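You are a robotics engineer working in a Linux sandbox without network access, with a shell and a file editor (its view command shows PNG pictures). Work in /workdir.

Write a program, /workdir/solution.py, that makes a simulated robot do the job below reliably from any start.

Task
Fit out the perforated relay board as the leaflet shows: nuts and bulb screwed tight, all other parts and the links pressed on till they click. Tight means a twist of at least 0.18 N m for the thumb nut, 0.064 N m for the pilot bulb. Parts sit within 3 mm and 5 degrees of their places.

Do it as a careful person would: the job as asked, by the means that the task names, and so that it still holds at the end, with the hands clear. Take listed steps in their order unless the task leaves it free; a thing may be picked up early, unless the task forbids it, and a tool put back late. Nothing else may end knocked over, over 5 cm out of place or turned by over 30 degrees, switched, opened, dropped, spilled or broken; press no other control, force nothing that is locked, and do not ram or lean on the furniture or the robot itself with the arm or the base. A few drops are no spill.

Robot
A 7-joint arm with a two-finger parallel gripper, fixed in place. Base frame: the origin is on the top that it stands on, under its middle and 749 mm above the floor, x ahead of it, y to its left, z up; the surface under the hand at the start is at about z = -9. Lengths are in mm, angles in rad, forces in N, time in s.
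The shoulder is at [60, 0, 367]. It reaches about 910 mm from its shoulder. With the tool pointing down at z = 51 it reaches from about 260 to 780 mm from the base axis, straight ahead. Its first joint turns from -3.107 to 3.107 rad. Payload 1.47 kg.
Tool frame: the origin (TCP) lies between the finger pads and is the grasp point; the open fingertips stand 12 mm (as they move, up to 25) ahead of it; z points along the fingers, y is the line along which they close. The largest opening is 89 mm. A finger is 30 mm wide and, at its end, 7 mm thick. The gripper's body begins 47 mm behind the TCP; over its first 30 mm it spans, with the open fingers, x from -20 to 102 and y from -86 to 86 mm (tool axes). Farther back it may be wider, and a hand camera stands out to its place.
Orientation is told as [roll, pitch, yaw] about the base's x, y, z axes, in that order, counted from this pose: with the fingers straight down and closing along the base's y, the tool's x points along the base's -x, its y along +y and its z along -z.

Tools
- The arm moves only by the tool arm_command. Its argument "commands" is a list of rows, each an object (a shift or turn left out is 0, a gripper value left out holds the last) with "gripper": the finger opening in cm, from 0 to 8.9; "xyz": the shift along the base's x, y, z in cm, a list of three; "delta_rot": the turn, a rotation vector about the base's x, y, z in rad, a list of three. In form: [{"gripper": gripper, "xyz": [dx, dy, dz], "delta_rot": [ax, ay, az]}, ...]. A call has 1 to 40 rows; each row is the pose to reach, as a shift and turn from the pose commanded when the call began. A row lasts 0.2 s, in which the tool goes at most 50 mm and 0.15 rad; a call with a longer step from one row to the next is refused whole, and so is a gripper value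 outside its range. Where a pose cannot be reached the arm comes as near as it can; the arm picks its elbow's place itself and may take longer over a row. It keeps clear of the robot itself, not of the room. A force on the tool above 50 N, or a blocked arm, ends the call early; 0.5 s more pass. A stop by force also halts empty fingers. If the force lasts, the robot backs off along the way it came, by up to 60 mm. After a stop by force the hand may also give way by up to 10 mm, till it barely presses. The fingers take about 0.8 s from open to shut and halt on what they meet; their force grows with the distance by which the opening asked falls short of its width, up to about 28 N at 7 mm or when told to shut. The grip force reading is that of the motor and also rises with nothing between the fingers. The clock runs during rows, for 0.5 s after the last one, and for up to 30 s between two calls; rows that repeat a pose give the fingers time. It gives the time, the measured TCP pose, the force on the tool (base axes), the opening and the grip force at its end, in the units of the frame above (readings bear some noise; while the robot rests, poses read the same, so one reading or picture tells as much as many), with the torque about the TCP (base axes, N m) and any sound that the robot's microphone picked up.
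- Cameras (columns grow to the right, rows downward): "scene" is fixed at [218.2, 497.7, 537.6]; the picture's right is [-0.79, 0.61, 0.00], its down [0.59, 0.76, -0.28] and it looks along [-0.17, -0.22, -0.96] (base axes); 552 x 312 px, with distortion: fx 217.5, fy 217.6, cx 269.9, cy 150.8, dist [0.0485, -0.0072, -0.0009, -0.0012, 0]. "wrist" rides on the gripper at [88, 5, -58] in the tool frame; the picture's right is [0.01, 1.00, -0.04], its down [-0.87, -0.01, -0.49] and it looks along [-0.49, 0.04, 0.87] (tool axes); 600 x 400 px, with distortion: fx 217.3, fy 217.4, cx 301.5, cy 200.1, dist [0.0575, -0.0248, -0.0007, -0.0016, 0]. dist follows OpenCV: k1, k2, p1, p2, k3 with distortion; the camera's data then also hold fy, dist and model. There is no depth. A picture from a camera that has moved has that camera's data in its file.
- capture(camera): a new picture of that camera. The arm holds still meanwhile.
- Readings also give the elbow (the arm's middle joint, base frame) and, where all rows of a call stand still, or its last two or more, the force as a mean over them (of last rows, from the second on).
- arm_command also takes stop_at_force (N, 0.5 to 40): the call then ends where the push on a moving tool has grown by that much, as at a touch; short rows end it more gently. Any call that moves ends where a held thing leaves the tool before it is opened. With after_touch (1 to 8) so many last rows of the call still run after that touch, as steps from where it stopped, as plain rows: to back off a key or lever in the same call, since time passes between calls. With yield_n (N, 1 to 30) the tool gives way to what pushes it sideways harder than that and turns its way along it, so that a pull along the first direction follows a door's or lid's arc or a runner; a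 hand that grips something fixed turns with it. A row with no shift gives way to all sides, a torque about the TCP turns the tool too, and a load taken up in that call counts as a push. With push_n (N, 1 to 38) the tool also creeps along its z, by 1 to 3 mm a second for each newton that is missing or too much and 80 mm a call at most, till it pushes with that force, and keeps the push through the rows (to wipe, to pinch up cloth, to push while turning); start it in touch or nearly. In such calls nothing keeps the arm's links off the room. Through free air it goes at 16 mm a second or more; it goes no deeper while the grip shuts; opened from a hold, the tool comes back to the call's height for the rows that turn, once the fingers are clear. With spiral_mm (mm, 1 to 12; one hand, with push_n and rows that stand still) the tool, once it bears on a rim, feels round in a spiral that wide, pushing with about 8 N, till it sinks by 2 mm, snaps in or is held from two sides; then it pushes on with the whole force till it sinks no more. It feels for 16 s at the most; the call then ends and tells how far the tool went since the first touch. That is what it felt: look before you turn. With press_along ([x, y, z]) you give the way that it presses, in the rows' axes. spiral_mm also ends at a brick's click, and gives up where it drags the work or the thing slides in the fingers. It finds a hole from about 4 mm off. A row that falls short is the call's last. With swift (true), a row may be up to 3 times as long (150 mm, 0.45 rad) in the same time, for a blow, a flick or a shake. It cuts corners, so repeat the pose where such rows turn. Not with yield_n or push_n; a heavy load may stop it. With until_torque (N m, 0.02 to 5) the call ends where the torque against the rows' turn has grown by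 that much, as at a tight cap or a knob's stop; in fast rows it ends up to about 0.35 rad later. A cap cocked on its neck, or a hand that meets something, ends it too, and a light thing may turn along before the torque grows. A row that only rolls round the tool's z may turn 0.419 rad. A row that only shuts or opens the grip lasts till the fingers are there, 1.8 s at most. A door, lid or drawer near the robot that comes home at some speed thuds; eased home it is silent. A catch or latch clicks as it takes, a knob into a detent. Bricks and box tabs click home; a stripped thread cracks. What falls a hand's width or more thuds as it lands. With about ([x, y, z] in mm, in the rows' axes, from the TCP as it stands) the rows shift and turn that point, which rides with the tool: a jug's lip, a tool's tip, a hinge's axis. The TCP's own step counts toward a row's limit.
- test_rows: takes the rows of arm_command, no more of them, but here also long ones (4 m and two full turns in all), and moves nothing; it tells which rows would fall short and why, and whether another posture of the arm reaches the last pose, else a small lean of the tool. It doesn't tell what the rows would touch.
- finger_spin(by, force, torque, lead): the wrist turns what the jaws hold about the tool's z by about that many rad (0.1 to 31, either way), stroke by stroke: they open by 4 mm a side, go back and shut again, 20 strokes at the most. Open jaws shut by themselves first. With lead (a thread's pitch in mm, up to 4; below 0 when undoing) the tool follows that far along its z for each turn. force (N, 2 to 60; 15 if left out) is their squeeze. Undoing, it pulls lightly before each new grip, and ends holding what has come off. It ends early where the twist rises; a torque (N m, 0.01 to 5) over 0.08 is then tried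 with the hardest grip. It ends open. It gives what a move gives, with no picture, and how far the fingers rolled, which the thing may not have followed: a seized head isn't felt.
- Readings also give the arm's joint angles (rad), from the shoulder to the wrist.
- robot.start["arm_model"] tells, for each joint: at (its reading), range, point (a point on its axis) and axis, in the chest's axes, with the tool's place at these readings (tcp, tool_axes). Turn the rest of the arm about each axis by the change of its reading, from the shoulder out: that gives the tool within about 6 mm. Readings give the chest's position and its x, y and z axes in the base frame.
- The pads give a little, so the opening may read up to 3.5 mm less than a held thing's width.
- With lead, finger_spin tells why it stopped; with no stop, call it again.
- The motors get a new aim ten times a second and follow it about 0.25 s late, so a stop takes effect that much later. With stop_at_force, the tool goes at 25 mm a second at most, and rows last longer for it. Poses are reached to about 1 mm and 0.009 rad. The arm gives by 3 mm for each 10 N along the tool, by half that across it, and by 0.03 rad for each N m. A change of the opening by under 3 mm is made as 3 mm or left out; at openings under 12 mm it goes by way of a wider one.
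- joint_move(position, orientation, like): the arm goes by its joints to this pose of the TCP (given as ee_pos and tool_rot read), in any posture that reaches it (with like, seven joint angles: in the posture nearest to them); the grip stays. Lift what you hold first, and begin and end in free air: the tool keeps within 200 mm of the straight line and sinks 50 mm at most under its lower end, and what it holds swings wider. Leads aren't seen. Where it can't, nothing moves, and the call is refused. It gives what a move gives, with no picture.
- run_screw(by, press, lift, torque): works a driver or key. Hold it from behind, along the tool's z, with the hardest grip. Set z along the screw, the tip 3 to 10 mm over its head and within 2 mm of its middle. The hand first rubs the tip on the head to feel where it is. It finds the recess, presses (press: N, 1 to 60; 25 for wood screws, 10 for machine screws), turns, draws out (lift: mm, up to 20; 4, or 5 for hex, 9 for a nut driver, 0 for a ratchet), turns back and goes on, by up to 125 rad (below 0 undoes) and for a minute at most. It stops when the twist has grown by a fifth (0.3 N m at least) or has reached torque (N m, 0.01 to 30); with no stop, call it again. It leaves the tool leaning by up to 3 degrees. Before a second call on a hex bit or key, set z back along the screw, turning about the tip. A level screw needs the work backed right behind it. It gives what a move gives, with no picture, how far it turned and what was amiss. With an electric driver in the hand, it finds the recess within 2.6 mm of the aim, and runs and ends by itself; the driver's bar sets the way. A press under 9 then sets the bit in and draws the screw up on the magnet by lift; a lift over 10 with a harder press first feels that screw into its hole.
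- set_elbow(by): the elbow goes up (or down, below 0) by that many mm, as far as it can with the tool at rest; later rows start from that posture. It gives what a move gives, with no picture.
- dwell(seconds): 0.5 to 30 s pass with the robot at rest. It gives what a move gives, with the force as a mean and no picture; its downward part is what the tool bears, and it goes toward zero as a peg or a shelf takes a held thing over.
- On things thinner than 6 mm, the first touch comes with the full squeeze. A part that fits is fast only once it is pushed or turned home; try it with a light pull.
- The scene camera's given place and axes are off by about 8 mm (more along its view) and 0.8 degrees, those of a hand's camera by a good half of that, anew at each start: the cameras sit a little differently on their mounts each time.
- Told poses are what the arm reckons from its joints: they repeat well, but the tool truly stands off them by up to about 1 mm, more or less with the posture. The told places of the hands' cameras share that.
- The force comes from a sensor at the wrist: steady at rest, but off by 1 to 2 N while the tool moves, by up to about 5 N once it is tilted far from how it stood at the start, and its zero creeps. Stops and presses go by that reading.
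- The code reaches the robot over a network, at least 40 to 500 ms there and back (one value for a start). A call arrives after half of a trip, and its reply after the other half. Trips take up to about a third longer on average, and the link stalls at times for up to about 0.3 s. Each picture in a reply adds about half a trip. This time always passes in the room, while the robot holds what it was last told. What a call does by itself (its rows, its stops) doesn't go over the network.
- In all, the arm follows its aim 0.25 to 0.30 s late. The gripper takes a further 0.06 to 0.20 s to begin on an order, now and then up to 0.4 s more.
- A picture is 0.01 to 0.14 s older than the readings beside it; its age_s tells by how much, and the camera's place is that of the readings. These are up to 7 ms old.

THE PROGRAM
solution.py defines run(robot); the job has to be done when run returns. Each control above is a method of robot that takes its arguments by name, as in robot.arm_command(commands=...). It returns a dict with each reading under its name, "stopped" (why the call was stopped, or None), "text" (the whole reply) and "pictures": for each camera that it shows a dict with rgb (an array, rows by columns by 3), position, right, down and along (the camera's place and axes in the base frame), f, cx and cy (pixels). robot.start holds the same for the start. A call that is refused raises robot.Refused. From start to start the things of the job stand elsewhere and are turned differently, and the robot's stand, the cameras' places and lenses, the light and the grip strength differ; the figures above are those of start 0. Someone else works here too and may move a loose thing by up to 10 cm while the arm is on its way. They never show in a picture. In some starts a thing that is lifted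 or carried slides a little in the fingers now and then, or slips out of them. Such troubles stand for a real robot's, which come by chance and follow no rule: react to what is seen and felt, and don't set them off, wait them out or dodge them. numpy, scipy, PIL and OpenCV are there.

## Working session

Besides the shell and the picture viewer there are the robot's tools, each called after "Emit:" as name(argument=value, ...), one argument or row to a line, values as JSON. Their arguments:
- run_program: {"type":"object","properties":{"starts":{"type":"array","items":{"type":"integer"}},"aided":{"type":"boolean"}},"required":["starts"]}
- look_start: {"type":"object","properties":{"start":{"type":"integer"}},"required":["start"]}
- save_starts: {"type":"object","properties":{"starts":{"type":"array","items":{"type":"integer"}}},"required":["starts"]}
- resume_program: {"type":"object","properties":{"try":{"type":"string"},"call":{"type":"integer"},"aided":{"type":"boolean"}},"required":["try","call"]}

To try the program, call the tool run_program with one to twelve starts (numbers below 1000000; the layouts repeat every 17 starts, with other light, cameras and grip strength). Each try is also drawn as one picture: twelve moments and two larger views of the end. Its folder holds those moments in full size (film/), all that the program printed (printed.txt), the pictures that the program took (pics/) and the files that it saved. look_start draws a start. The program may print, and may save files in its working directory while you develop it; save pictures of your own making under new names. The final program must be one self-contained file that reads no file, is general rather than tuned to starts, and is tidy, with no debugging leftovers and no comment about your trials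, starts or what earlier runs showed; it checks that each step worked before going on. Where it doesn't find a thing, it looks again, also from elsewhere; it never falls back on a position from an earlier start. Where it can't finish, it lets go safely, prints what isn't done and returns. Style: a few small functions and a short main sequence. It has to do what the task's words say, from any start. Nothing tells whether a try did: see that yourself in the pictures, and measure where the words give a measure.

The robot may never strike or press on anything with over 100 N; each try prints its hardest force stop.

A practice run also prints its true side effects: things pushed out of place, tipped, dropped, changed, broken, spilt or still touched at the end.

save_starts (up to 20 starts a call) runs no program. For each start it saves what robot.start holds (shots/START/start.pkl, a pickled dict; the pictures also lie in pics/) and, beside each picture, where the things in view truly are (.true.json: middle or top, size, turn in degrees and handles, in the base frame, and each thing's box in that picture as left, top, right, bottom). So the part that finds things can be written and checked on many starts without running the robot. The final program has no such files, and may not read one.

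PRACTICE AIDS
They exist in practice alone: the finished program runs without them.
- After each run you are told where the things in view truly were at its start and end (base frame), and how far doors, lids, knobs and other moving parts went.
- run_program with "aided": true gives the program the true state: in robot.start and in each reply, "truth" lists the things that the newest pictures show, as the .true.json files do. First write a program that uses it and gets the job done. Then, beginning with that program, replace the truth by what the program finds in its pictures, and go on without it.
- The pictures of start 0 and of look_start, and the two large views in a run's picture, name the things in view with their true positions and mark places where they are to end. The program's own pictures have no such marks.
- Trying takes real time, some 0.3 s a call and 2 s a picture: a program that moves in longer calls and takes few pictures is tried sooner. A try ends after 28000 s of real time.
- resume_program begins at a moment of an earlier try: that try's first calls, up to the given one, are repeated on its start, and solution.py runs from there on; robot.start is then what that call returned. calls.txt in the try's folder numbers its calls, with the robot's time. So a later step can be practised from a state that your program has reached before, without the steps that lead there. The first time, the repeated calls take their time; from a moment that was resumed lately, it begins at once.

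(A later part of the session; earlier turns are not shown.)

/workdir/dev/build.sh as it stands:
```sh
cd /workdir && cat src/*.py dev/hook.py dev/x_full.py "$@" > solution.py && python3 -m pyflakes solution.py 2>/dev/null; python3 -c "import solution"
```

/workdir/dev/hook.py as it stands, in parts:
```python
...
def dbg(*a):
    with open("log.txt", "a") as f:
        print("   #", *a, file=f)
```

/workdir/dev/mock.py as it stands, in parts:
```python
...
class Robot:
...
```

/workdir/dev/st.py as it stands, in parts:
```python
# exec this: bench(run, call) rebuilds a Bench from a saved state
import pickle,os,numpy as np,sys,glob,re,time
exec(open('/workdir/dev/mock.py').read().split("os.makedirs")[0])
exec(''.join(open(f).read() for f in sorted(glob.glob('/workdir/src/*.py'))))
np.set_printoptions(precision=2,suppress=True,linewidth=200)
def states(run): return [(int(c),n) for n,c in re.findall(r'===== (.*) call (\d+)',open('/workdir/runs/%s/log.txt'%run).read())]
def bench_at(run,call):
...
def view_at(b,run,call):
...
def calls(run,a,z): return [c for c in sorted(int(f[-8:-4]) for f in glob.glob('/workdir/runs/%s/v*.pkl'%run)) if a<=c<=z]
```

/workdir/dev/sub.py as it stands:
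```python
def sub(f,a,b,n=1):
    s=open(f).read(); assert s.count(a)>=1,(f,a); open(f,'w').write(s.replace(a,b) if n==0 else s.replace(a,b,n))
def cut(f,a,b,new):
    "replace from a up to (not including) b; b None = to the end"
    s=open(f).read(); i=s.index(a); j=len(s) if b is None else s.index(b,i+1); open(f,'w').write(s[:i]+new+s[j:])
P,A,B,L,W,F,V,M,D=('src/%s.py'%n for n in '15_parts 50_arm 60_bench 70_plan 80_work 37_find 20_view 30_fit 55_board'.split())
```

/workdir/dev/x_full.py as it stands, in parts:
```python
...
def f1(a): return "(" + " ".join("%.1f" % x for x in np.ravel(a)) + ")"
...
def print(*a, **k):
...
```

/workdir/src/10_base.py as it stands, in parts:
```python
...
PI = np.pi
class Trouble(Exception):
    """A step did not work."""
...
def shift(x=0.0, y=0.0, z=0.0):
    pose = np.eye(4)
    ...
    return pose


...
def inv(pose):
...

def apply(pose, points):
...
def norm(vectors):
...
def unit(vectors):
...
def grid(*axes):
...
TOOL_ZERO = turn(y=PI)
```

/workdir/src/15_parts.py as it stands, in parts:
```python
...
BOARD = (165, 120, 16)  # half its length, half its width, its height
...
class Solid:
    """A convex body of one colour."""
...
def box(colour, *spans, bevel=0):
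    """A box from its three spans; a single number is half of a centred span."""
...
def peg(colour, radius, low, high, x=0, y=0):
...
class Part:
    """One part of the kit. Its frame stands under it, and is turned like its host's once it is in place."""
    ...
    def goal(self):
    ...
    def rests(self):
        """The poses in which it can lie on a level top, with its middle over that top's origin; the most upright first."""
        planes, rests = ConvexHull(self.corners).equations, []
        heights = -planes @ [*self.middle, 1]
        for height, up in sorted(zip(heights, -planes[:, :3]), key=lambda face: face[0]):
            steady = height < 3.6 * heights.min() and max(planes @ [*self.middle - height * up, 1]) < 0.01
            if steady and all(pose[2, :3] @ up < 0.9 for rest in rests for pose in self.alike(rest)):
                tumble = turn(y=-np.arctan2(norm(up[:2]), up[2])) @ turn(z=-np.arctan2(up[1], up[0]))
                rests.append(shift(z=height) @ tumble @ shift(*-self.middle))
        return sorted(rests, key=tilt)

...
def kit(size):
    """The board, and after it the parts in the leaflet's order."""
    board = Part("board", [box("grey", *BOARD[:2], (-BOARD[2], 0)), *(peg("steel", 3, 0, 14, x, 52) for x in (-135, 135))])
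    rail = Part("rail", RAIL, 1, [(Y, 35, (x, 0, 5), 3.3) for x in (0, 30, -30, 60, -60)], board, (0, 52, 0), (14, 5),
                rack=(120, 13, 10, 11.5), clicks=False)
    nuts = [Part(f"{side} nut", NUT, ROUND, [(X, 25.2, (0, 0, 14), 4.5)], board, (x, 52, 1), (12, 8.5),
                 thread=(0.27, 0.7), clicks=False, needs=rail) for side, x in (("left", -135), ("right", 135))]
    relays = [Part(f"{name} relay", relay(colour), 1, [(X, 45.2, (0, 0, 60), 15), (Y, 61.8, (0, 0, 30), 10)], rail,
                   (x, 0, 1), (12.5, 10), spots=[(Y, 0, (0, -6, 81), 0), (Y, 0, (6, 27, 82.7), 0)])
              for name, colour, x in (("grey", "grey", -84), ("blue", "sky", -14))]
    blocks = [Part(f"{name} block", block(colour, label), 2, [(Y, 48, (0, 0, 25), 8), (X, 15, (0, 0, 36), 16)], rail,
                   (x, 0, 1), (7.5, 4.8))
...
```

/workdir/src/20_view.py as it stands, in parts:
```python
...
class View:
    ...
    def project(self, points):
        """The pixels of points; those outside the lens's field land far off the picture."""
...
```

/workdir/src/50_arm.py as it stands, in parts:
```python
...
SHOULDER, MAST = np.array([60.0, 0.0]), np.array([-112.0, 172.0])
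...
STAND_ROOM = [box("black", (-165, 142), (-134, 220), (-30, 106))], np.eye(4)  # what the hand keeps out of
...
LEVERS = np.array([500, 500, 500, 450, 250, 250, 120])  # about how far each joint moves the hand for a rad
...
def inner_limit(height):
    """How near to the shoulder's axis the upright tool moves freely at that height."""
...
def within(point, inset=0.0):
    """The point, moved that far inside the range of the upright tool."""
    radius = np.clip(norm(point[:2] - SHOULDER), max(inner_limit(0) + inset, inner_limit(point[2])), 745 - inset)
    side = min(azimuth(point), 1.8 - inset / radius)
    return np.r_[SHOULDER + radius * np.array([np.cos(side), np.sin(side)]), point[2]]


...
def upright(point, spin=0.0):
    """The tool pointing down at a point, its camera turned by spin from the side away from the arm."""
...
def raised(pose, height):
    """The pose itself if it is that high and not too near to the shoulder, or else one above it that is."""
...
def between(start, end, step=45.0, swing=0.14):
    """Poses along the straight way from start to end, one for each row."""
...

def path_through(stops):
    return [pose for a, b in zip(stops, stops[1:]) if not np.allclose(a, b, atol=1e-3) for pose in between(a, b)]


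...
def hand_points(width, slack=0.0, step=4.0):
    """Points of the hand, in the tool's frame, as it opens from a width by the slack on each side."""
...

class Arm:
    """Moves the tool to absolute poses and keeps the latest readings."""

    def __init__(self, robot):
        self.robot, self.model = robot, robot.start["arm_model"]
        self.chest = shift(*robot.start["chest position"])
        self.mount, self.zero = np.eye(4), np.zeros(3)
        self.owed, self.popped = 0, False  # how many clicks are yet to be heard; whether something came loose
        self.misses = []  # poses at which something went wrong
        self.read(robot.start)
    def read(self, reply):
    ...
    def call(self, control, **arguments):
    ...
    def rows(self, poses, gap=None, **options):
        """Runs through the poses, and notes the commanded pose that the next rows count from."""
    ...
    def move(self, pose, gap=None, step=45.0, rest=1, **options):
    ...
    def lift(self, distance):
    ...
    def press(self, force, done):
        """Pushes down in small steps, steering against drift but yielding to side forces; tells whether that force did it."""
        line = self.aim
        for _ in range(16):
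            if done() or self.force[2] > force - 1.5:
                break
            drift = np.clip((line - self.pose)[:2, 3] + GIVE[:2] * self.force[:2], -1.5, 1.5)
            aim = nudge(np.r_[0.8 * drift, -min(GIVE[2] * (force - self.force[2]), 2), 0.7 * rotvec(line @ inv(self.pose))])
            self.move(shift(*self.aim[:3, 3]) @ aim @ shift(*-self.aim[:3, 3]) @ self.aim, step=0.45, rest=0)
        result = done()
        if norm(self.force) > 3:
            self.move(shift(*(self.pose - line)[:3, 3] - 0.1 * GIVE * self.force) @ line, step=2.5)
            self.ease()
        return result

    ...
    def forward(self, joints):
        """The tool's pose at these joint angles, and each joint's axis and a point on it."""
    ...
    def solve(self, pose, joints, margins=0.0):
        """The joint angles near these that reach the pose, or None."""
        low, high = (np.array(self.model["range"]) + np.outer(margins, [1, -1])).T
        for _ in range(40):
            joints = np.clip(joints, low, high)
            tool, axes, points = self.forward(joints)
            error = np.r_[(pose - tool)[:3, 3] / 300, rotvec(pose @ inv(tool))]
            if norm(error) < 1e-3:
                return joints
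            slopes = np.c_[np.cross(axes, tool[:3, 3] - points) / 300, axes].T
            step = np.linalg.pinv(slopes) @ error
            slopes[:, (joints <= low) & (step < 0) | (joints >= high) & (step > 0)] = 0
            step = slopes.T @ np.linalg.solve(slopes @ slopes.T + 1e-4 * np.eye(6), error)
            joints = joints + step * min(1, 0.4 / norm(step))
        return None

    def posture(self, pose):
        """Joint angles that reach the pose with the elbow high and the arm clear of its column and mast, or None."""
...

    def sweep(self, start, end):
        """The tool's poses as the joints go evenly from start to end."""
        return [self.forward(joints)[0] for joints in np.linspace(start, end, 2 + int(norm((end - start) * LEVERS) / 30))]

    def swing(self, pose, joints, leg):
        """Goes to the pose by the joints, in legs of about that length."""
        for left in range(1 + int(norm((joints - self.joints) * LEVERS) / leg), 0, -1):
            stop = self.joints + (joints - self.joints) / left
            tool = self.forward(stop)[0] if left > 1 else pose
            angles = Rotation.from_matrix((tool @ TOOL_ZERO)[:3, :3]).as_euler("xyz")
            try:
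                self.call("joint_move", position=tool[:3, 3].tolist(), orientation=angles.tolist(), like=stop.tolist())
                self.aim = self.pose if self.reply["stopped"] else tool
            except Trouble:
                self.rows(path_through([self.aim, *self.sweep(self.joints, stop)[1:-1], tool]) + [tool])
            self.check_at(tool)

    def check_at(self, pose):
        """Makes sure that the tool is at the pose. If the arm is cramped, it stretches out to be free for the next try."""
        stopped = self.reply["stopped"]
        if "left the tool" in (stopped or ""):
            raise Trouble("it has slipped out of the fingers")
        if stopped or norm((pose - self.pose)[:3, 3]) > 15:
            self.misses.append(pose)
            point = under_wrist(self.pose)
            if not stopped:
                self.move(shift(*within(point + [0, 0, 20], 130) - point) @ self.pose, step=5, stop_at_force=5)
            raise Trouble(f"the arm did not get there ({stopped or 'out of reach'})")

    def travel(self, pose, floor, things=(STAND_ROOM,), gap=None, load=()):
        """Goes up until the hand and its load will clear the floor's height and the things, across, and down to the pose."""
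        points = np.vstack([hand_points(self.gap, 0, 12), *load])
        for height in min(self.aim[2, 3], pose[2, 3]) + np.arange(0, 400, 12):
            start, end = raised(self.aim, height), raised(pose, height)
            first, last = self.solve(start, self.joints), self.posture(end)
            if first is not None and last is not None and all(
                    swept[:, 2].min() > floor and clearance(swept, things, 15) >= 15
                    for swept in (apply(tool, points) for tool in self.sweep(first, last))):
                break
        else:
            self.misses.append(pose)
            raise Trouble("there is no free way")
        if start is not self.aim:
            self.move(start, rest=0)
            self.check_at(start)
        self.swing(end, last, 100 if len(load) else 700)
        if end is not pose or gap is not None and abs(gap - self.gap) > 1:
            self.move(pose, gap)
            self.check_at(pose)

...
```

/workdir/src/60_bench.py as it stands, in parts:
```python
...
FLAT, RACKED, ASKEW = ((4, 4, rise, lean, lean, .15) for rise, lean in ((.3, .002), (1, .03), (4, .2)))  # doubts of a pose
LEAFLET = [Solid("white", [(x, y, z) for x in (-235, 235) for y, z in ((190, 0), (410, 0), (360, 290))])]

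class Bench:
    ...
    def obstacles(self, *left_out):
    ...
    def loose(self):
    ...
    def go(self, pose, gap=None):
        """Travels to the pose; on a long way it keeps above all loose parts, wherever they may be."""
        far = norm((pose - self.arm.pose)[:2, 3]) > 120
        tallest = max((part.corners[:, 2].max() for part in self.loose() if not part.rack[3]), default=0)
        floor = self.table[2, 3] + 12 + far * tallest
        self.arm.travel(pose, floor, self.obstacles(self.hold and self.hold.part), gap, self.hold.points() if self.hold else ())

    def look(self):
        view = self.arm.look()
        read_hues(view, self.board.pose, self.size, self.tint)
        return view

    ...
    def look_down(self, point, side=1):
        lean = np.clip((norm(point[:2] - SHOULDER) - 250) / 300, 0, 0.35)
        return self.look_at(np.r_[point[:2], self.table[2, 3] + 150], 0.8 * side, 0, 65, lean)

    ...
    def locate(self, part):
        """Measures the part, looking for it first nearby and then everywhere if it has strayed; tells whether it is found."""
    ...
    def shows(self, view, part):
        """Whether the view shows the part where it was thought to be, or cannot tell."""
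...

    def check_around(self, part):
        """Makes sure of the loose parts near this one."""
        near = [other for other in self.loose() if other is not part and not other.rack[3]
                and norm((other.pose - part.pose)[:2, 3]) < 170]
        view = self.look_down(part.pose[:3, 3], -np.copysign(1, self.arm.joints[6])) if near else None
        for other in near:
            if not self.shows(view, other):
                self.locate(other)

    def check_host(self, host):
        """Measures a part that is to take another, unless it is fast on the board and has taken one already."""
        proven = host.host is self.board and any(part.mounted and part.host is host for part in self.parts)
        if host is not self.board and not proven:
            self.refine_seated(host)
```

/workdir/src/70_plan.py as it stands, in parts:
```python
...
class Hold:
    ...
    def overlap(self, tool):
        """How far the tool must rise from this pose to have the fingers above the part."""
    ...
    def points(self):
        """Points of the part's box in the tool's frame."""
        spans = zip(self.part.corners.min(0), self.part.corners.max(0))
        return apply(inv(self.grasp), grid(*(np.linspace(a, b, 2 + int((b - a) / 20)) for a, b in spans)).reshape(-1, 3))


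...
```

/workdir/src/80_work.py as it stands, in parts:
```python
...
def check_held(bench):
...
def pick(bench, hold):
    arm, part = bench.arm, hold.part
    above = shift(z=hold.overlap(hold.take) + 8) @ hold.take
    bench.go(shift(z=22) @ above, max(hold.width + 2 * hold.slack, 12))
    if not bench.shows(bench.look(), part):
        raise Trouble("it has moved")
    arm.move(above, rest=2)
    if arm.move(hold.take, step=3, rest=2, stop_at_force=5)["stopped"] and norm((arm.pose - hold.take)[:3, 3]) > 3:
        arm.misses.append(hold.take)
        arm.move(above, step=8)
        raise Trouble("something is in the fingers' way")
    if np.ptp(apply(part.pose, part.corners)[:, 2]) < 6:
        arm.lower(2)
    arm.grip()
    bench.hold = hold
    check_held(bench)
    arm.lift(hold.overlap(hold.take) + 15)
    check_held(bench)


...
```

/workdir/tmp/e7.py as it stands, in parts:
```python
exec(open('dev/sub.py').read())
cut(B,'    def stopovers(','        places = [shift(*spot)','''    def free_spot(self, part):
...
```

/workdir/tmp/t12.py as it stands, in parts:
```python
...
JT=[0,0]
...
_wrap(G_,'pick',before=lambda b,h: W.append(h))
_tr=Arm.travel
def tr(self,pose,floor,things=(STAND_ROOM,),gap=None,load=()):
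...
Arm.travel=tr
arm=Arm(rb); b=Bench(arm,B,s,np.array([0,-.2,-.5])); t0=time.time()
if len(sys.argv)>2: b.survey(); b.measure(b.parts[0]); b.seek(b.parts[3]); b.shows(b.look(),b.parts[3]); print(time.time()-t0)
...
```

```bash
cd /workdir && cp -r src old/src_022 && grep -h -B4 "left the tool" runs/019_start*/log.txt runs/022_start*/log.txt | grep -v "^   #\|^--" | sed -E 's/orientation=.*->/->/; s/F \[.*\] g/g/' | cut -c1-170 | head -40; sed -n 1,40p dev/off.py
```

```text
84 831 152.3 arm_com n1 [0. 0. 0.] [-0. -0. -0.] g0.0 -> [345.9 -314.3 29.0] [0.037 -0.002 3.035] g 35.7 28.1 J [-0.8 0.5 -0.0 2.4 -0.1 0.2 -0.7] |  | mean force: [-0.19,
85 832 153.5 arm_com n3 [ 0. 0. 20.] [-0. -0. -0.] g-1 -> [344.9 -314.7 49.2] [0.037 -0.003 3.035] g 35.7 28.7 J [-0.8 0.5 -0.0 2.4 -0.1 0.2 -0.7] |  | 
86 833 154.5 arm_com n2 [ 0.1 0.9 25. ] [-0. -0. -0.] g-1 -> [345.1 -312.9 73.7] [0.037 -0.002 3.035] g 35.7 28.1 J [-0.8 0.4 -0.0 2.4 -0.1 0.3 -0.7] |  | 
87 834 155.6 arm_com n2 [ 0. 0. 53.9] [-0. -0. -0.] g-1 -> [345.0 -312.6 127.8] [0.035 -0.004 3.035] g 35.7 27.4 J [-0.8 0.2 -0.0 2.4 -0.0 0.5 -0.7] |  | 
88 835 157.8 joint_m position=[357.62 -95.68 127.55] -> [371.0 -167.6 130.4] [0.002 0.014 2.112] g 0.0 20.4 J [-0.5 0.0 -0.0 2.7 -0.0 0.4 0.6] | the held thing left the t
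460 1472 781.2 arm_com n1 [0. 0. 0.] [-0. 0. -0.] g0.0 -> [348.9 40.8 70.9] [0.005 0.002 -3.119] g 25.1 27.9 J [0.2 0.2 -0.0 2.9 -0.0 0.1 0.1] |  | mean force: [-0.25, 0.
461 1474 782.3 arm_com n2 [ 0. -0. 57.1] [-0. 0. -0.] g-1 -> [348.4 40.8 128.2] [0.003 0.0 -3.119] g 25.1 27.1 J [0.2 -0.1 -0.0 2.9 -0.0 0.4 0.1] |  | 
462 1476 784.6 joint_m position=[ 356.38 -177.53 131.89] -> [356.1 -176.7 132.4] [0.007 0.002 2.569] g 25.1 28.0 J [-0.2 0.0 -0.3 2.7 -0.0 0.4 0.0] |  | 
463 1479 787.2 joint_m position=[ 197.3 -372.56 129.64] -> [197.6 -371.2 129.8] [0.0 -0.002 1.976] g 0.0 21.9 J [-1.2 0.2 -0.0 2.5 0.0 0.5 -0.1] | the held thing left the
464 1479 787.5 arm_com n1 [0. 0. 0.] [-0. -0. -0.] g0.0 -> [197.7 -371.3 129.8] [0.0 -0.002 1.976] g 0.0 22.7 J [-1.2 0.2 -0.0 2.5 0.0 0.5 -0.1] | stopped in row 1: the h
869 2469 1785.9 arm_com n5 [-0.2 -0.6 -2. ] [-0. 0. -0.] g-1 -> [226.5 131.0 43.5] [-0.002 0.0 -2.606] g 32.8 2.9 J [0.5 0.2 0.4 3.1 0.5 -0.2 -0.2] |  | heard: snap
870 2470 1787.3 arm_com n4 [2.2 1.6 5.6] [ 0. -0.01 -0. ] g-1 -> [226.6 131.0 44.0] [0.002 0.0 -2.606] g 31.3 0.1 J [0.5 0.2 0.3 3.1 0.5 -0.2 -0.2] |  | 
871 2471 1788.3 arm_com n2 [-0.2 -0. 1. ] [-0. 0. 0.] g-1 -> [226.5 131.1 44.0] [0.003 0.0 -2.606] g 31.3 0.2 J [0.5 0.2 0.3 3.1 0.5 -0.2 -0.2] |  | 
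872 2472 1789.3 arm_com n6 [-0.1 0.1 32.8] [0. 0. 0.] g-1 -> [227.2 130.7 57.1] [0.002 0.002 -2.608] g 34.4 0.1 J [0.6 0.1 0.3 3.1 0.5 -0.1 -0.2] | stopped in row 3: the 
639 1960 1332.9 arm_com n3 [ 0.3 -0.2 -22. ] [ 0. -0. 0.] g-1 -> [184.4 183.4 77.9] [0.01 0.011 -2.958] g 34.0 0.1 J [0.8 -0.0 0.1 3.1 -0.2 0.1 0.9] |  | mean force: [-0.
640 1961 1335.4 arm_com n9 [ 0.3 -0.2 -19.9] [ 0. -0. 0.] g-1 stop_at_force=5 -> [184.6 183.1 58.2] [0.012 0.011 -2.957] g 34.0 0.1 J [1.1 0.1 -0.3 3.0 -0.7 -0.0 1.3] |  
641 1963 1337.0 arm_com n1 [0. 0. 0.] [ 0. -0. 0.] g0.0 -> [184.6 183.1 58.4] [0.01 0.011 -2.957] g 19.2 27.6 J [1.1 0.1 -0.3 3.0 -0.7 -0.0 1.3] |  | mean force: [-0.33, 
642 1964 1338.4 arm_com n3 [ 0. 0. 20.] [ 0. -0. 0.] g-1 -> [184.2 183.0 77.6] [0.012 0.011 -2.957] g 0.0 22.4 J [0.9 -0.0 0.0 3.1 -0.2 0.1 0.9] | stopped in row 3: the h
843 2515 1793.1 arm_com n6 [-0.6 0.9 -2. ] [ 0. -0. 0.] g-1 -> [203.7 -410.1 45.9] [-0.002 0.003 1.517] g 38.0 3.2 J [-1.2 0.5 -0.0 2.4 0.1 0.3 0.3] |  | 
844 2517 1795.0 arm_com n6 [-0.4 1.2 -2. ] [ 0. 0. -0.] g-1 -> [203.9 -410.0 45.8] [-0.002 0.007 1.517] g 38.0 3.5 J [-1.2 0.5 -0.0 2.4 0.1 0.3 0.3] |  | 
845 2519 1797.6 arm_com n6 [-0.6 0.8 -2. ] [ 0. 0. -0.] g-1 -> [203.5 -409.9 43.9] [-0.005 0.002 1.517] g 42.1 8.7 J [-1.2 0.5 -0.0 2.4 0.1 0.3 0.3] |  | heard: snap
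846 2521 1799.8 arm_com n7 [ 2.6 -6.1 10.7] [-0.01 -0. 0. ] g-1 -> [203.7 -410.1 45.5] [0.0 0.0 1.515] g 33.5 1.0 J [-1.2 0.5 -0.0 2.4 0.1 0.3 0.3] |  | 
847 2522 1801.0 arm_com n2 [-0.2 0.4 1.7] [-0. -0. -0.] g-1 -> [203.9 -409.1 44.8] [-0.002 0.002 1.516] g 37.2 0.1 J [-1.2 0.5 -0.0 2.4 0.1 0.3 0.3] | stopped in row 2: t
933 2717 2022.7 arm_com n5 [-0. 0.9 -2. ] [ 0. 0. -0.] g-1 -> [207.4 -325.0 51.0] [0.003 0.002 3.089] g 18.7 1.9 J [-1.2 0.4 0.0 2.6 -0.1 0.2 -1.0] |  | stops so far: 1, 
934 2719 2024.7 arm_com n6 [-0.7 0.9 -2. ] [ 0. 0. -0.] g-1 -> [207.4 -324.9 50.9] [0.005 0.004 3.089] g 19.2 3.6 J [-1.2 0.4 0.0 2.6 -0.1 0.1 -1.0] |  | stops so far: 1,
935 2720 2026.2 arm_com n4 [-0.3 1. -1.4] [ 0. 0. -0.] g-1 -> [207.4 -325.3 50.9] [0.0 0.001 3.089] g 19.5 3.7 J [-1.2 0.4 0.0 2.6 -0.1 0.2 -1.0] |  | stops so far: 1, th
936 2722 2028.6 arm_com n8 [ 1.8 -6.9 15.4] [-0.01 0. -0. ] g-1 -> [207.5 -325.9 51.3] [-0.002 0.0 3.089] g 17.7 0.0 J [-1.2 0.4 0.0 2.6 -0.1 0.2 -1.0] |  | stops so far:
937 2724 2030.3 arm_com n2 [-0.1 0.1 0.9] [0. 0. 0.] g-1 -> [207.2 -324.8 51.4] [-0.004 0.0 3.089] g 20.8 0.1 J [-1.2 0.4 0.0 2.6 -0.1 0.2 -1.0] | stopped in row 2: the h
515 1830 1156.5 arm_com n3 [ -0. 0.1 -22. ] [-0. -0. 0.] g-1 -> [237.6 125.0 73.2] [-0.002 0.001 -1.698] g 17.8 0.2 J [0.6 0.0 -0.0 3.1 0.1 0.0 -0.9] |  | mean force: [0.
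516 1832 1158.8 arm_com n9 [ -0. 0.1 -19.6] [-0. -0. 0.] g-1 stop_at_force=5 -> [237.8 125.1 54.0] [-0.002 0.001 -1.698] g 17.8 0.0 J [0.6 0.2 0.1 3.1 0.1 -0.1 -0.9] |  |
517 1833 1160.0 arm_com n1 [0. 0. 0.] [-0. -0. 0.] g0.0 -> [237.8 125.0 53.9] [-0.002 0.001 -1.698] g 3.8 25.7 J [0.6 0.2 0.1 3.1 0.1 -0.1 -0.9] |  | mean force: [0.33, 0
518 1835 1161.3 arm_com n3 [ 0. 0. 20.] [-0. -0. 0.] g-1 -> [237.6 124.4 73.5] [-0.002 0.001 -1.698] g 0.0 22.5 J [0.6 0.0 0.1 3.1 0.1 0.0 -0.9] | stopped in row 3: the h
862 2402 1712.2 arm_com n5 [-0.3 0.5 -2. ] [ 0. 0. -0.] g-1 -> [251.2 -141.4 46.0] [0.005 0.003 3.071] g 32.8 5.0 J [-0.6 0.2 0.0 3.0 0.1 -0.1 -0.6] |  | 
863 2403 1713.8 arm_com n5 [-0.8 0.4 -2. ] [0. 0. 0.] g-1 -> [251.3 -141.9 46.0] [-0.005 0.0 3.07] g 31.9 4.5 J [-0.7 0.2 0.1 3.0 0.1 -0.1 -0.6] |  | 
864 2405 1715.6 arm_com n6 [-1. 0.6 -2. ] [-0. -0. 0.] g-1 -> [251.0 -141.6 45.1] [0.0 0.0 3.069] g 32.3 4.9 J [-0.7 0.2 0.1 3.0 0.1 -0.1 -0.6] |  | heard: snap
865 2407 1717.3 arm_com n6 [ 3.4 -3. 9.1] [-0. -0.01 -0. ] g-1 -> [251.0 -141.5 45.6] [0.0 -0.002 3.069] g 31.2 1.7 J [-0.6 0.2 0.0 3.0 0.1 -0.1 -0.6] |  | 
866 2407 1718.4 arm_com n2 [-0.2 0.3 1.7] [ 0. -0. 0.] g-1 -> [250.7 -141.5 46.0] [-0.002 -0.002 3.069] g 34.3 0.0 J [-0.6 0.2 0.0 3.0 0.1 -0.1 -0.6] | stopped in row 2: 
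874 2468 1799.3 arm_com n5 [ 0. 0.4 -2. ] [0. 0. 0.] g-1 -> [202.7 -248.0 47.4] [-0.002 -0.002 1.378] g 35.6 1.2 J [-1.0 0.3 0.0 2.9 0.0 0.0 0.7] |  | 
875 2469 1801.0 arm_com n5 [-0. 0.7 -2. ] [-0. 0. -0.] g-1 -> [203.0 -248.0 47.3] [-0.002 0.0 1.378] g 36.1 2.5 J [-1.0 0.3 0.0 2.9 0.0 0.0 0.7] |  | 
876 2471 1802.7 arm_com n5 [-0.4 0.7 -2. ] [ 0. 0. -0.] g-1 -> [203.1 -248.1 47.2] [-0.005 0.002 1.368] g 36.3 2.7 J [-1.0 0.3 0.0 2.9 0.0 0.0 0.7] |  | 
import glob,pickle,os,sys,json,time
sys.path.insert(0,'/workdir')
from tmp.mont import mont
for _f in sorted(glob.glob('/workdir/src/*.py')):
    exec(compile(open(_f).read(),_f,'exec'),globals())
np.set_printoptions(precision=2,suppress=True,linewidth=200)
def loadv(f,mount=None):
    d=pickle.load(open(f,'rb')); p=dict(d['picture']); p['rgb']=cv2.imdecode(p['rgb'],1)
    v=View(p,d['tool'],d['gap'],d['mount'] if mount is None else mount); v.truth=d['truth']; v.file=f; return v
def views(run,mount=None): return [loadv(f,mount) for f in sorted(glob.glob(f'/workdir/runs/{run}/v*.pkl'))]
def bgr(im,gain=1.3): return np.clip(im[...,::-1]*gain,0,255).astype(np.uint8).copy()
def ortho(v,pose,xs,ys,z=0,img=None):
    "picture with X to the right and Y up"
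    P=grid(xs,ys[::-1],[z])[:,:,0].transpose(1,0,2)
    uv=v.project(apply(pose,P)).astype(np.float32)
    return cv2.remap(v.rgb if img is None else img,uv[...,0],uv[...,1],cv2.INTER_CUBIC)
def cal(run):
    B,s,M=pickle.load(open(f'/workdir/runs/{run}/cal.pkl','rb'))
    return B,(s*6.8/6.4 if run[:3]=='011' else s),M
def truth(run): return pickle.load(open(f'/workdir/runs/{run}/truth.pkl','rb'))
def tpose(t): return shift(*t['centre'][:2],t['foot_top_z'][0])@turn(z=np.radians(t['yaw']))
def views005():
    M=cal('011_start12')[2]; v0=views('011_start12')[0]; cam=inv(v0.tool)@v0.told; out=[]
    for f in sorted(glob.glob('/workdir/runs/005_start12/pics/*wrist.png'))[1:]:
        p=json.load(open(f[:-3]+'json')); p['rgb']=cv2.imread(f)[...,::-1]; v=View(p,None,88.9,M); v.tool=v.told@inv(cam); out.append(v)
    return out
def ray(v,uv):
    K=np.array([[v.focal[0],0,v.centre[0]],[0,v.focal[1],v.centre[1]],[0,0,1]])
    n=cv2.undistortPoints(np.array(uv,float).reshape(1,1,2),K,v.dist).ravel()
    return unit(v.pose[:3,:3]@[*n,1])
def tri(vs,uvs):
    A=np.zeros((3,3));b=np.zeros(3)
    for c,u in zip(vs,uvs):
        d=ray(c,u);M=np.eye(3)-np.outer(d,d);A+=M;b+=M@c.pose[:3,3]
    return np.linalg.solve(A,b)
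def scaled(solids,s): return [Solid(o.colour,o.corners*s) for o in solids]
def tpose2(n,t,s=1): return tpose(t)@shift(y=-7.6*s if 'relay' in n else 0)
def wire(im,v,S,P,c=(0,255,255)):
    for o in S:
        h=ConvexHull(o.corners)
```

```bash
cd /workdir && cat > tmp/w1.py <<'E'
exec(open('/workdir/dev/st.py').read())
run='022_start69'; c=states(run)[3][0]; b=bench_at(run,c); print(b.size)
def ortho(v,pose,xs,ys,z=0):
    P=grid(xs,ys[::-1],[z])[:,:,0].transpose(1,0,2); uv=v.project(apply(pose,P*b.size)).astype(np.float32)
    return np.clip(cv2.remap(v.rgb,uv[...,0],uv[...,1],cv2.INTER_CUBIC)[...,::-1]*1.3,0,255).astype(np.uint8).copy()
cs=calls(run,0,99)[3:8]; ims=[]
for k in (1,2,4):
    im=ortho(view_at(b,run,cs[k]),b.board.pose,np.arange(-150,150,.25),np.arange(-92,-32,.25))
    for x in (-118,-46,30,110):
        for y in (-20,-10,0,10,20): cv2.circle(im,(int((x+150)*4)+30,120+y*4),2,(0,0,255),-1)
    ims.append(im)
cv2.imwrite('/tmp/o.png',np.vstack(ims))
E
python3 tmp/w1.py
```

```text
1.0524591481248997
```

View /tmp/o.png

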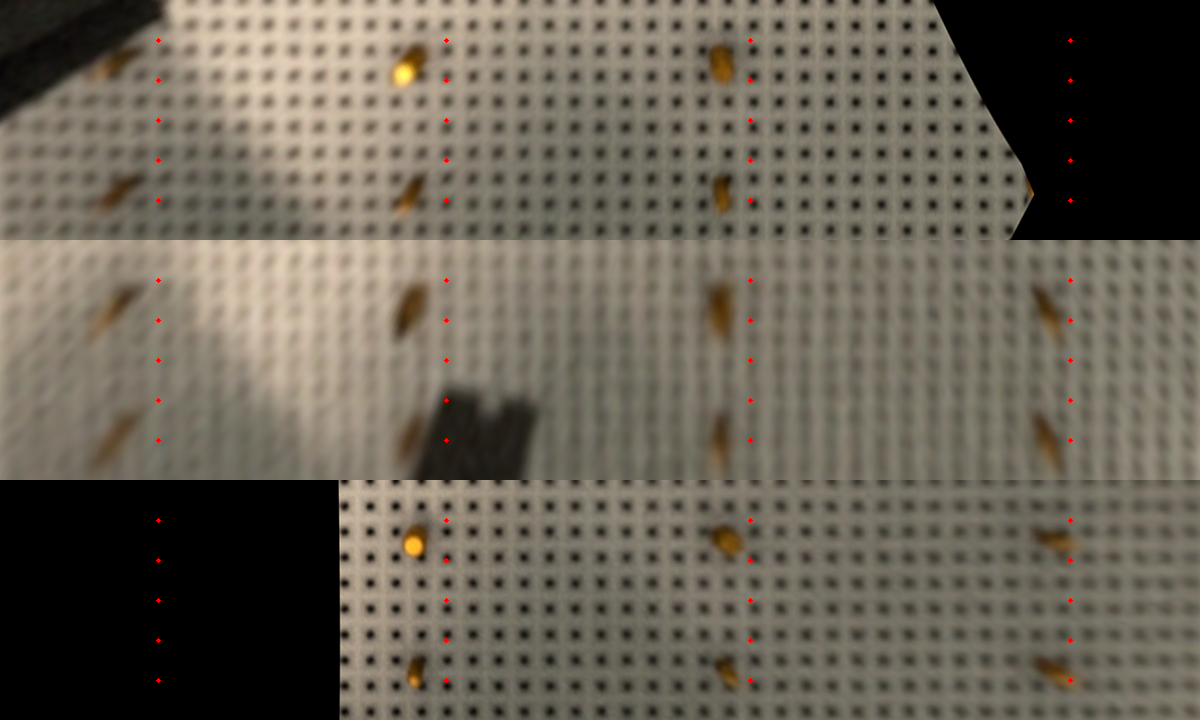

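```bash
cd /workdir && cat > tmp/e8.py <<'E'
exec(open('dev/sub.py').read())
sub(P,'''    board = Part("board", [box("grey", *BOARD[:2], (-BOARD[2], 0)), *(peg("steel", 3, 0, 14, x, 52) for x in (-135, 135))])
''','''    board = Part("board", [box("grey", *BOARD[:2], (-BOARD[2], 0)), *(peg("steel", 3, 0, 14, x, 52) for x in (-135, 135)),
                           *(peg("brass", 2.5, 0, 8, x, y) for x in (-118, -46, 30, 110) for y in (-78, -46))])
''')
sub(P,"height < 3.6 * heights.min() and","height < 3.6 * heights.min() + 3 and")
sub(A,'''class Arm:
''','''def relief(things, floor):
    """A function that tells how far points have to rise to pass freely over the things and the floor's height."""
    def cells(points):
        return np.int32(np.clip(points[:, :2] / 4 + 250.5, 0, 499))

    heights = np.full((500, 500), floor, np.float32)
    shapes = [apply(pose, solid.corners) for solids, pose in things for solid in solids]
    for corners in sorted(shapes, key=lambda shape: shape[:, 2].max()):
        cv2.fillConvexPoly(heights, cv2.convexHull(cells(corners)), max(corners[:, 2].max(), floor))
    heights = cv2.dilate(heights, cv2.getStructuringElement(cv2.MORPH_ELLIPSE, (7, 7))).T + 15
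    return lambda points: (heights[tuple(cells(points).T)] - points[:, 2]).max()


class Arm:
''')
sub(A,'''            self.move(shift(*self.aim[:3, 3]) @ aim @ shift(*-self.aim[:3, 3]) @ self.aim, step=0.45, rest=0)
''','''            if self.move(shift(*self.aim[:3, 3]) @ aim @ shift(*-self.aim[:3, 3]) @ self.aim, step=0.45, rest=0)["stopped"]:
                break
''')
sub(A,'''        low, high = (np.array(self.model["range"]) + np.outer(margins, [1, -1])).T
''','''        low, high = (np.array(self.model["range"]) + np.outer(margins, [1, -1])).T
        low[2], high[2] = joints[2] - 0.3, joints[2] + 0.3
''')
cut(A,'    def sweep(self','    def check_at(','''    def sweep(self, start, end):
        """The tool's poses as the joints go evenly from start to end."""
        return [self.forward(joints)[0] for joints in stages(start, end, 25)]

    def swing(self, pose, joints):
        """Goes to the pose by the joints."""
        angles = Rotation.from_matrix((pose @ TOOL_ZERO)[:3, :3]).as_euler("xyz")
        try:
            self.call("joint_move", position=pose[:3, 3].tolist(), orientation=angles.tolist(), like=joints.tolist())
            self.aim = self.pose if self.reply["stopped"] else pose
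        except Trouble:
            self.rows(path_through([self.aim, *self.sweep(self.joints, joints)[1:-1], pose]) + [pose])
        self.check_at(pose)

''')
cut(A,'    def travel(self','    def look(self','''    def route(self, pose, seeds, bow, rise_of):
        """The stops of a way to the pose that is bowed outward by that much, each as low as it may be, with its joint angles."""
        stops, low = [self.aim], min(self.aim[2, 3], pose[2, 3])
        for k, seed in enumerate(seeds[1:-1], 1):
            tool = self.forward(seed)[0]
            stops.append(shift(*unit(tool[:2, 3] - SHOULDER) * bow * np.sin(PI * k / (len(seeds) - 1)), low - tool[2, 3]) @ tool)
        heights = np.full(len(seeds), low - 1)
        for _ in range(10):
            tools, before = [raised(*pair) for pair in zip([*stops, pose], heights)], heights.copy()
            postures = [self.solve(*pair) for pair in zip(tools[:-1], seeds)] + [self.posture(tools[-1])]
            if any(joints is None for joints in postures):
                break
            for k, ends in enumerate(zip(postures, postures[1:])):
                for tool in self.sweep(*ends):
                    rise, level = rise_of(tool), max(tool[2, 3], min(tools[k][2, 3], tools[k + 1][2, 3]))
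                    heights[k:k + 2] = np.maximum(heights[k:k + 2], level + rise + 2 if rise > 0 else -np.inf)
            if (heights == before).all():
                return list(zip(tools, postures))
        return []

    def travel(self, pose, floor, things=(STAND_ROOM,), gap=None, load=()):
        """Goes to the pose over the floor's height and the things. A load goes by the way that keeps it lowest."""
        def exposure(stops):
            places = np.array([self.aim, *(tool for tool, _ in stops), pose])[:, :3, 3]
            return norm(np.diff(places, axis=0)) @ (places[1:, 2] + places[:-1, 2] - 2 * floor) if stops else np.inf

        points, rise_of = np.vstack([hand_points(self.gap, 0, 8), *load]), relief(things, floor)
        last, (leg, bows) = self.posture(raised(pose, floor)), (70, range(-150, 151, 50)) if len(load) else (700, [0])
        way = last is not None and min((self.route(pose, stages(self.joints, last, leg), bow, lambda tool: rise_of(apply(tool, points)))
                                        for bow in bows), key=exposure)
        if not way:
            self.misses.append(pose)
            raise Trouble("there is no free way")
        if way[0][0] is not self.aim:
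            self.move(way[0][0], step=25, rest=0)
            self.check_at(way[0][0])
        for stop in way[1:]:
            self.swing(*stop)
        if self.aim is not pose or gap is not None and abs(gap - self.gap) > 1:
            self.move(pose, gap, stop_at_force=10)
            self.check_at(pose)

''')
sub(A,'''def path_through(stops):''','''def stages(start, end, leg):
    """Joint angles from start to end, which move the hand by at most that much from one to the next."""
    return np.linspace(start, end, 2 + int(norm((end - start) * LEVERS) / leg))


def path_through(stops):''')
sub(B,'''LEAFLET = [Solid("white", [(x, y, z) for x in (-235, 235) for y, z in ((190, 0), (410, 0), (360, 290))])]''',
 '''LEAFLET = [box("white", 235, (190 + 0.586 * z, 410), (z, z + 24)) for z in range(0, 288, 24)]''')
cut(B,'''        """Travels to the pose; on a long''','    def look(self','''        """Travels to the pose; on a long way the empty hand keeps above all loose parts, wherever they may be."""
        far = norm((pose - self.arm.pose)[:2, 3]) > 120 and not self.hold
        tallest = max((part.corners[:, 2].max() for part in self.loose() if not part.rack[3]), default=0)
        things, load = (self.obstacles(self.hold.part), self.hold.points()) if self.hold else (self.obstacles(), ())
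        self.arm.travel(pose, self.table[2, 3] + far * tallest, things, gap, load)

''')
sub(B,"(norm(point[:2] - SHOULDER) - 250) / 300","(norm(point[:2] - SHOULDER) - 290) / 300")
cut(B,'    def check_around(','    def check_host(','''    def check_around(self, part):
        """Makes sure of the later parts that stand near this one or near its way to the board."""
        others = [other for other in self.parts[self.parts.index(part) + 1:] if not other.rack[3]]
        points = np.linspace(part.goal[:3, 3], part.pose[:3, 3], 4)[1::2]
        for k, point in enumerate(points):
            distances = [norm(points[:, :2] - other.pose[:2, 3]) for other in others]
            near = [other for other, distance in zip(others, distances) if distance.argmin() == k and distance[k] < 170]
            view = self.look_down(point, -np.copysign(1, self.arm.joints[6])) if near else None
            for other in near:
                if not self.shows(view, other):
                    self.locate(other)

''')
sub(L,"2 + int((b - a) / 20)","2 + int((b - a) / 12)")
sub(W,'''    arm.lift(hold.overlap(hold.take) + 15)
    check_held(bench)''','''    arm.lift(16)
    check_held(bench)''')
E
python3 tmp/e8.py
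cat > dev/x_drop.py <<'E'
# ---- dev: lets parts fall on the way, to practise the recovery
_swing = Arm.swing; _travel = Arm.travel; _DROPPED = set(); _RNG = []; _AT = []
def _arming(self, pose, *a):
    h = BENCH and BENCH[0].hold; _AT[:] = []
    if not _RNG: _RNG.append(np.random.default_rng(int(abs(sum(self.robot.start["ee_pos"])) * 10)))
    d = norm((pose - self.pose)[:2, 3])
    if h and h.part.name not in _DROPPED and d > 60:
        _DROPPED.add(h.part.name)
        if _RNG[0].random() < DROP.get(h.part.name.split()[-1], DROP[""]): _AT[:] = pose, d * _RNG[0].uniform(.05, .95)
    return _travel(self, pose, *a)
def _dropping(self, pose, joints):
    if _AT and norm((pose - _AT[0])[:2, 3]) < _AT[1]:
        rng = _RNG[0]; _AT[:] = []; h = BENCH[0].hold
        stop = self.joints + (joints - self.joints) * rng.uniform(.05, .6); tool = self.forward(stop)[0]
        _swing(self, tool, stop)
        self.rows((between(tool, pose, rng.uniform(8, 22)) + [pose] * 2)[:3], self.gap + 14)
        dbg("FORCED DROP", f1(apply(inv(BENCH[0].table), tool[:3, 3]).round()))
        raise Trouble("dropped")
    return _swing(self, pose, joints)
Arm.swing = _dropping; Arm.travel = _arming
DROP = {"": .5, "rail": .25, "relay": .3, "link": .4}
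E
python3 - <<'E'
s=open('/workdir/tmp/t12.py').read()
i=s.index("_tr=Arm.travel"); j=s.index("arm=Arm(rb)")
s=s[:i]+'''_tr=Arm.travel; _sw=Arm.swing; ZS=[]; DESC=[0]
def tr(self,pose,floor,things=(STAND_ROOM,),gap=None,load=()):
    ZS[:]=[self.aim]; t=time.time()
    try: _tr(self,pose,floor,things,gap,load)
    except Trouble:
        print('from',self.aim[:3,3].round(),self.joints,'to',pose[:3,3].round(),self.posture(pose),floor); raise
    DESC[0]+=(ZS[-1]-pose)[2,3]
    if len(load) and os.environ.get('V'): print(b.hold.part.name,[round(apply(z,load)[:,2].min()-floor) for z in ZS],'%.1fs'%(time.time()-t))
Arm.travel=tr; Arm.swing=lambda s,p,j:(ZS.append(p),_sw(s,p,j))
'''+s[j:].replace("_N,JT)","_N,JT,'descents',DESC)")
open('/workdir/tmp/t12.py','w').write(s)
E
bash dev/build.sh && V=1 python3 tmp/t12.py 33
```

```text
rail [28, 48, 48, 48, 48, 48, 51] 0.2s
left nut [16, 33, 33, 42, 42, 42, 42, 42, 42, 48, 50] 0.3s
right nut [16, 55, 55, 55, 55, 28, 33, 48, 50] 0.3s
grey relay [16, 53, 53, 53, 53] 0.2s
blue relay [16, 29, 53, 124, 124, 124, 124, 123] 0.2s
grey block [16, 41, 53, 53, 53, 47, 47] 0.2s
blue block [16, 64, 64, 33, 33, 41, 47, 47, 63, 63] 0.3s
green block [16, 16, 28, 28, 53, 53, 63, 63] 0.2s
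red cover [16, 16, 18, 25, 46, 53, 118, 124, 127] 0.3s
white cover [16, 62, 62, 55, 79, 119, 131, 131, 131] 0.3s
blue link [26, 41, 35, 50, 50, 52, 117, 130, 131, 131] 0.3s
from [ 360. -137.  158.] [-0.43 -0.12 -0.    2.74 -0.    0.51 -0.39] to [ 260. -123.  141.] [-0.55 -0.4  -0.    3.07 -0.    0.47 -1.  ] -8.92926035463122
yellow link there is no free way
red link [26, 65, 65, 65, 43, 33, 51, 122, 122] 0.3s
green link [26, 39, 39, 61, 71, 89, 119, 119] 0.3s
fuse base [16, 40, 40, 39, 38, 39, 39, 56, 86, 87, 87, 44] 0.4s
breaker [16, 27, 32, 52, 80, 81, 81, 81, 81, 81, 81, 79, 41, 44] 0.4s
switch [16, 18, 50, 50, 50, 50, 50, 50, 53, 65, 66, 67, 67, 68, 68, 69, 69, 69, 69, 58] 0.6s
lampholder [16, 58, 58, 62, 70, 70, 70, 70, 56] 0.3s
bulb [20, 55, 55, 55, 37, 20, 28, 28, 28, 28, 33, 33, 52, 66, 66, 69] 0.5s
fuse carrier [28, 37, 37, 27, 52, 80, 81, 81, 100, 119, 127, 127, 117, 116, 88, 81, 61, 55, 55, 59] 0.6s
[]
33 61.88774561882019 [764] [320, np.float64(484.44957117466225)] descents [np.float64(984.0639216524412)]
```

```bash
cd /workdir && cat > tmp/w2.py <<'E'
exec(open('/workdir/dev/st.py').read())
arm=Arm(Robot(16)); print(arm.model['range'])
for side in (-1.2,-.55,0,1.0,1.6):
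  print(side)
  for z in (20,60,100,140,160,180,220,260):
    row=[]
    for dr in (-1.5,0,10,20):
        r=inner_limit(z)+dr; p=np.r_[SHOULDER+r*np.array([np.cos(side),np.sin(side)]),z]
        row.append(''.join('x' if arm.posture(upright(p,s)) is None else '.' for s in (-2,-1,0,1,2)))
    print(' ',z,*row,end=';')
  print()
E
python3 tmp/w2.py; sed -i 's/        print(.from.,self.aim\[:3,3\].round(),self.joints,.to.,pose\[:3,3\].round(),self.posture(pose),floor); raise/        print("from",self.aim[:3,3].round(),self.joints,"to",pose[:3,3].round(),self.posture(pose),floor); pickle.dump((self.aim,self.joints,pose,floor,[([(s.colour,s.corners) for s in a],p) for a,p in things],self.gap,load),open("\/tmp\/nofree.pkl","wb")); raise/' tmp/t12.py; python3 tmp/t12.py 33 | head -3
```

```text
[[-3.05433, 3.05433], [-2.02458, 2.05949], [-3.05433, 3.05433], [-0.05236, 3.15905], [-3.05433, 3.05433], [-1.65806, 3.10669], [-3.05433, 3.05433]]
-1.2
  20 ..... ..... ..... .....;  60 ..... ..... ..... .....;  100 ..... ..... ..... .....;  140 ..... ..... ..... .....;  160 ..... ..... ..... .....;  180 ..... ..... ..... .....;  220 ..... ..... ..... .....;  260 ..... ..... ..... .....;
-0.55
  20 ..... ..... ..... .....;  60 ..... ..... ..... .....;  100 ..... ..... ..... .....;  140 ..... ..... ..... .....;  160 xxxxx xxxxx ..... .....;  180 xxxxx xxxxx ..... .....;  220 xxxxx xxxxx ..... .....;  260 ..xxx ..... ..... .....;
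0
  20 ..... ..... ..... .....;  60 ..... ..... ..... .....;  100 ..... ..... ..... .....;  140 ..... ..... ..... .....;  160 ..... ..... ..... .....;  180 ..... ..... ..... .....;  220 ..... ..... ..... .....;  260 ..... ..... ..... .....;
1.0
  20 ..... ..... ..... .....;  60 ..... ..... ..... .....;  100 ..... ..... ..... .....;  140 ..... ..... ..... .....;  160 ..... ..... ..... .....;  180 ..... ..... ..... .....;  220 ..... ..... ..... .....;  260 ..... ..... ..... .....;
1.6
  20 ..... ..... ..... .....;  60 ..... ..... ..... .....;  100 ..... ..... ..... .....;  140 ..... ..... ..... .....;  160 ..... ..... ..... .....;  180 ..... ..... ..... .....;  220 ..... ..... ..... .....;  260 ..... ..... ..... .....;
from [ 360. -137.  158.] [-0.43 -0.12 -0.    2.74 -0.    0.51 -0.39] to [ 260. -123.  141.] [-0.55 -0.4  -0.    3.07 -0.    0.47 -1.  ] -8.92926035463122
yellow link there is no free way
[]
```

```bash
cd /workdir && python3 - <<'E'
exec(open('dev/sub.py').read())
sub(A,"max(inner_limit(0) + inset, inner_limit(point[2]))","max(inner_limit(0) + inset, inner_limit(point[2] + 20))")
E
bash dev/build.sh; cat tmp/smoke.sh; (for n in 17 18 20 24 26 27; do python3 tmp/t12.py $n; done > /tmp/a.txt 2>&1 &  for n in 28 30 31 32 33 9; do python3 tmp/t12.py $n; done > /tmp/b.txt 2>&1; wait); cat /tmp/a.txt /tmp/b.txt | grep -v '^\[\]' | cut -c1-200
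```

```text
export OMP_NUM_THREADS=1 OPENBLAS_NUM_THREADS=1; (for n in 17 18 20 24; do python3 tmp/t12.py $n; done > tmp/o1.txt 2>&1 &  for n in 28 32 27 33; do python3 tmp/t12.py $n; done > tmp/o2.txt 2>&1; wait); cat tmp/o1.txt tmp/o2.txt | uniq
Still running in the background as job /tmp/bash_jobs.1000/d9d294a3ba5a (pid 9435).
```

```bash
sleep 120; cat /tmp/a.txt /tmp/b.txt | grep -v '^\[\]' | cut -c1-200; ps aux | grep t12 | head
```

```text
stopover switch
lampholder there is no way to hold it
['lampholder']
17 167.05359530448914 [746] [296, np.float64(473.7627011489698)] descents [np.float64(1118.3746227508655)]
stopover fuse base
from [163. 430.  58.] [ 1.31  0.48  0.02  2.33 -0.03  0.33  0.81] to [170. 221.  86.] None 35.867504863875936
fuse base there is no free way
stopover fuse carrier
['fuse base', 'fuse carrier']
18 95.58776950836182 [741] [282, np.float64(443.14636097291793)] descents [np.float64(945.5741605598661)]
20 68.20509243011475 [771] [307, np.float64(481.2843461208448)] descents [np.float64(890.8993855557742)]
from [356. -19.  45.] [-0.24  0.32  0.13  2.67  0.13  0.34 -2.85] to [ 196. -184.   73.] None -4.452780802156454
switch there is no free way
lampholder there is no way to hold it
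['lampholder']
24 168.58220410346985 [745] [302, np.float64(470.7853031344382)] descents [np.float64(684.6878374342563)]
from [461.  34. 279.] [ 1.46 -0.59 -1.25  2.32 -0.63  1.12 -2.56] to [209. 320. 128.] [ 1.08  0.08  0.3   2.72  1.59 -0.06 -2.29] 77.6175784939764
Traceback (most recent call last):
  File "/workdir/tmp/t12.py", line 34, in <module>
    [b.look_down(apply(b.table,(x,y,0)),side) for x,side,ys in SURVEY for y in ys]
     ~~~~~~~~~~~^^^^^^^^^^^^^^^^^^^^^^^^^^^^^
  File "<string>", line 1057, in look_down
  File "<string>", line 1051, in look_at
  File "<string>", line 1038, in go
  File "/workdir/tmp/t12.py", line 25, in tr
    try: _tr(self,pose,floor,things,gap,load)
         ~~~^^^^^^^^^^^^^^^^^^^^^^^^^^^^^^^^^
  File "<string>", line 878, in travel
Trouble: there is no free way
lampholder there is no way to hold it
from [ 315. -767.  108.] [-1.24  1.33 -0.02  0.7  -0.02  0.69  0.08] to [ 317. -777.  118.] None -1.334355484850498
bulb there is no free way
fuse carrier there is no way to hold it
['lampholder', 'fuse carrier']
27 303.87148118019104 [714] [277, np.float64(441.66818252836305)] descents [np.float64(953.1539451257556)]
28 160.30442667007446 [818] [352, np.float64(527.6796357359882)] descents [np.float64(666.9185851403865)]
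from [378. 248.  39.] [ 1.    0.49 -0.31  2.5  -0.47  0.11  1.65] to [247. -20.  67.] None -6.620282594914732
fuse base there is no free way
from [319.  48.  73.] [ 0.18  0.09  0.    2.96  0.    0.09 -1.86] to [315.  61.  86.] None -6.620282594914732
breaker there is no free way
30 94.36823749542236 [768] [326, np.float64(474.3623573157934)] descents [np.float64(662.2315933969023)]
from [261. -52.  61.] [-0.44  0.1   0.26  2.98  1.08  0.21  0.33] to [264. -48.  81.] None -5.261818941517825
switch there is no free way
lampholder there is no way to hold it
['lampholder']
31 153.61012601852417 [728] [286, np.float64(454.7131214130662)] descents [np.float64(832.0540917414294)]
32 78.6168794631958 [796] [329, np.float64(497.5515939647982)] descents [np.float64(988.0020566874117)]
33 77.78254318237305 [807] [338, np.float64(513.106730048003)] descents [np.float64(1062.702231621192)]
from [461.  34. 279.] [ 1.46 -0.59 -1.25  2.32 -0.63  1.12 -2.56] to [210. 320. 128.] [ 1.08  0.08  0.3   2.72  1.6  -0.06 -2.31] 78.17433270193244
Traceback (most recent call last):
  File "/workdir/tmp/t12.py", line 34, in <module>
    [b.look_down(apply(b.table,(x,y,0)),side) for x,side,ys in SURVEY for y in ys]
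     ~~~~~~~~~~~^^^^^^^^^^^^^^^^^^^^^^^^^^^^^
  File "<string>", line 1057, in look_down
  File "<string>", line 1051, in look_at
  File "<string>", line 1038, in go
  File "/workdir/tmp/t12.py", line 25, in tr
    try: _tr(self,pose,floor,things,gap,load)
         ~~~^^^^^^^^^^^^^^^^^^^^^^^^^^^^^^^^^
  File "<string>", line 878, in travel
Trouble: there is no free way
agent     9509  0.0  0.0   4320  2692 ?        S    05:19   0:00 grep t12
```

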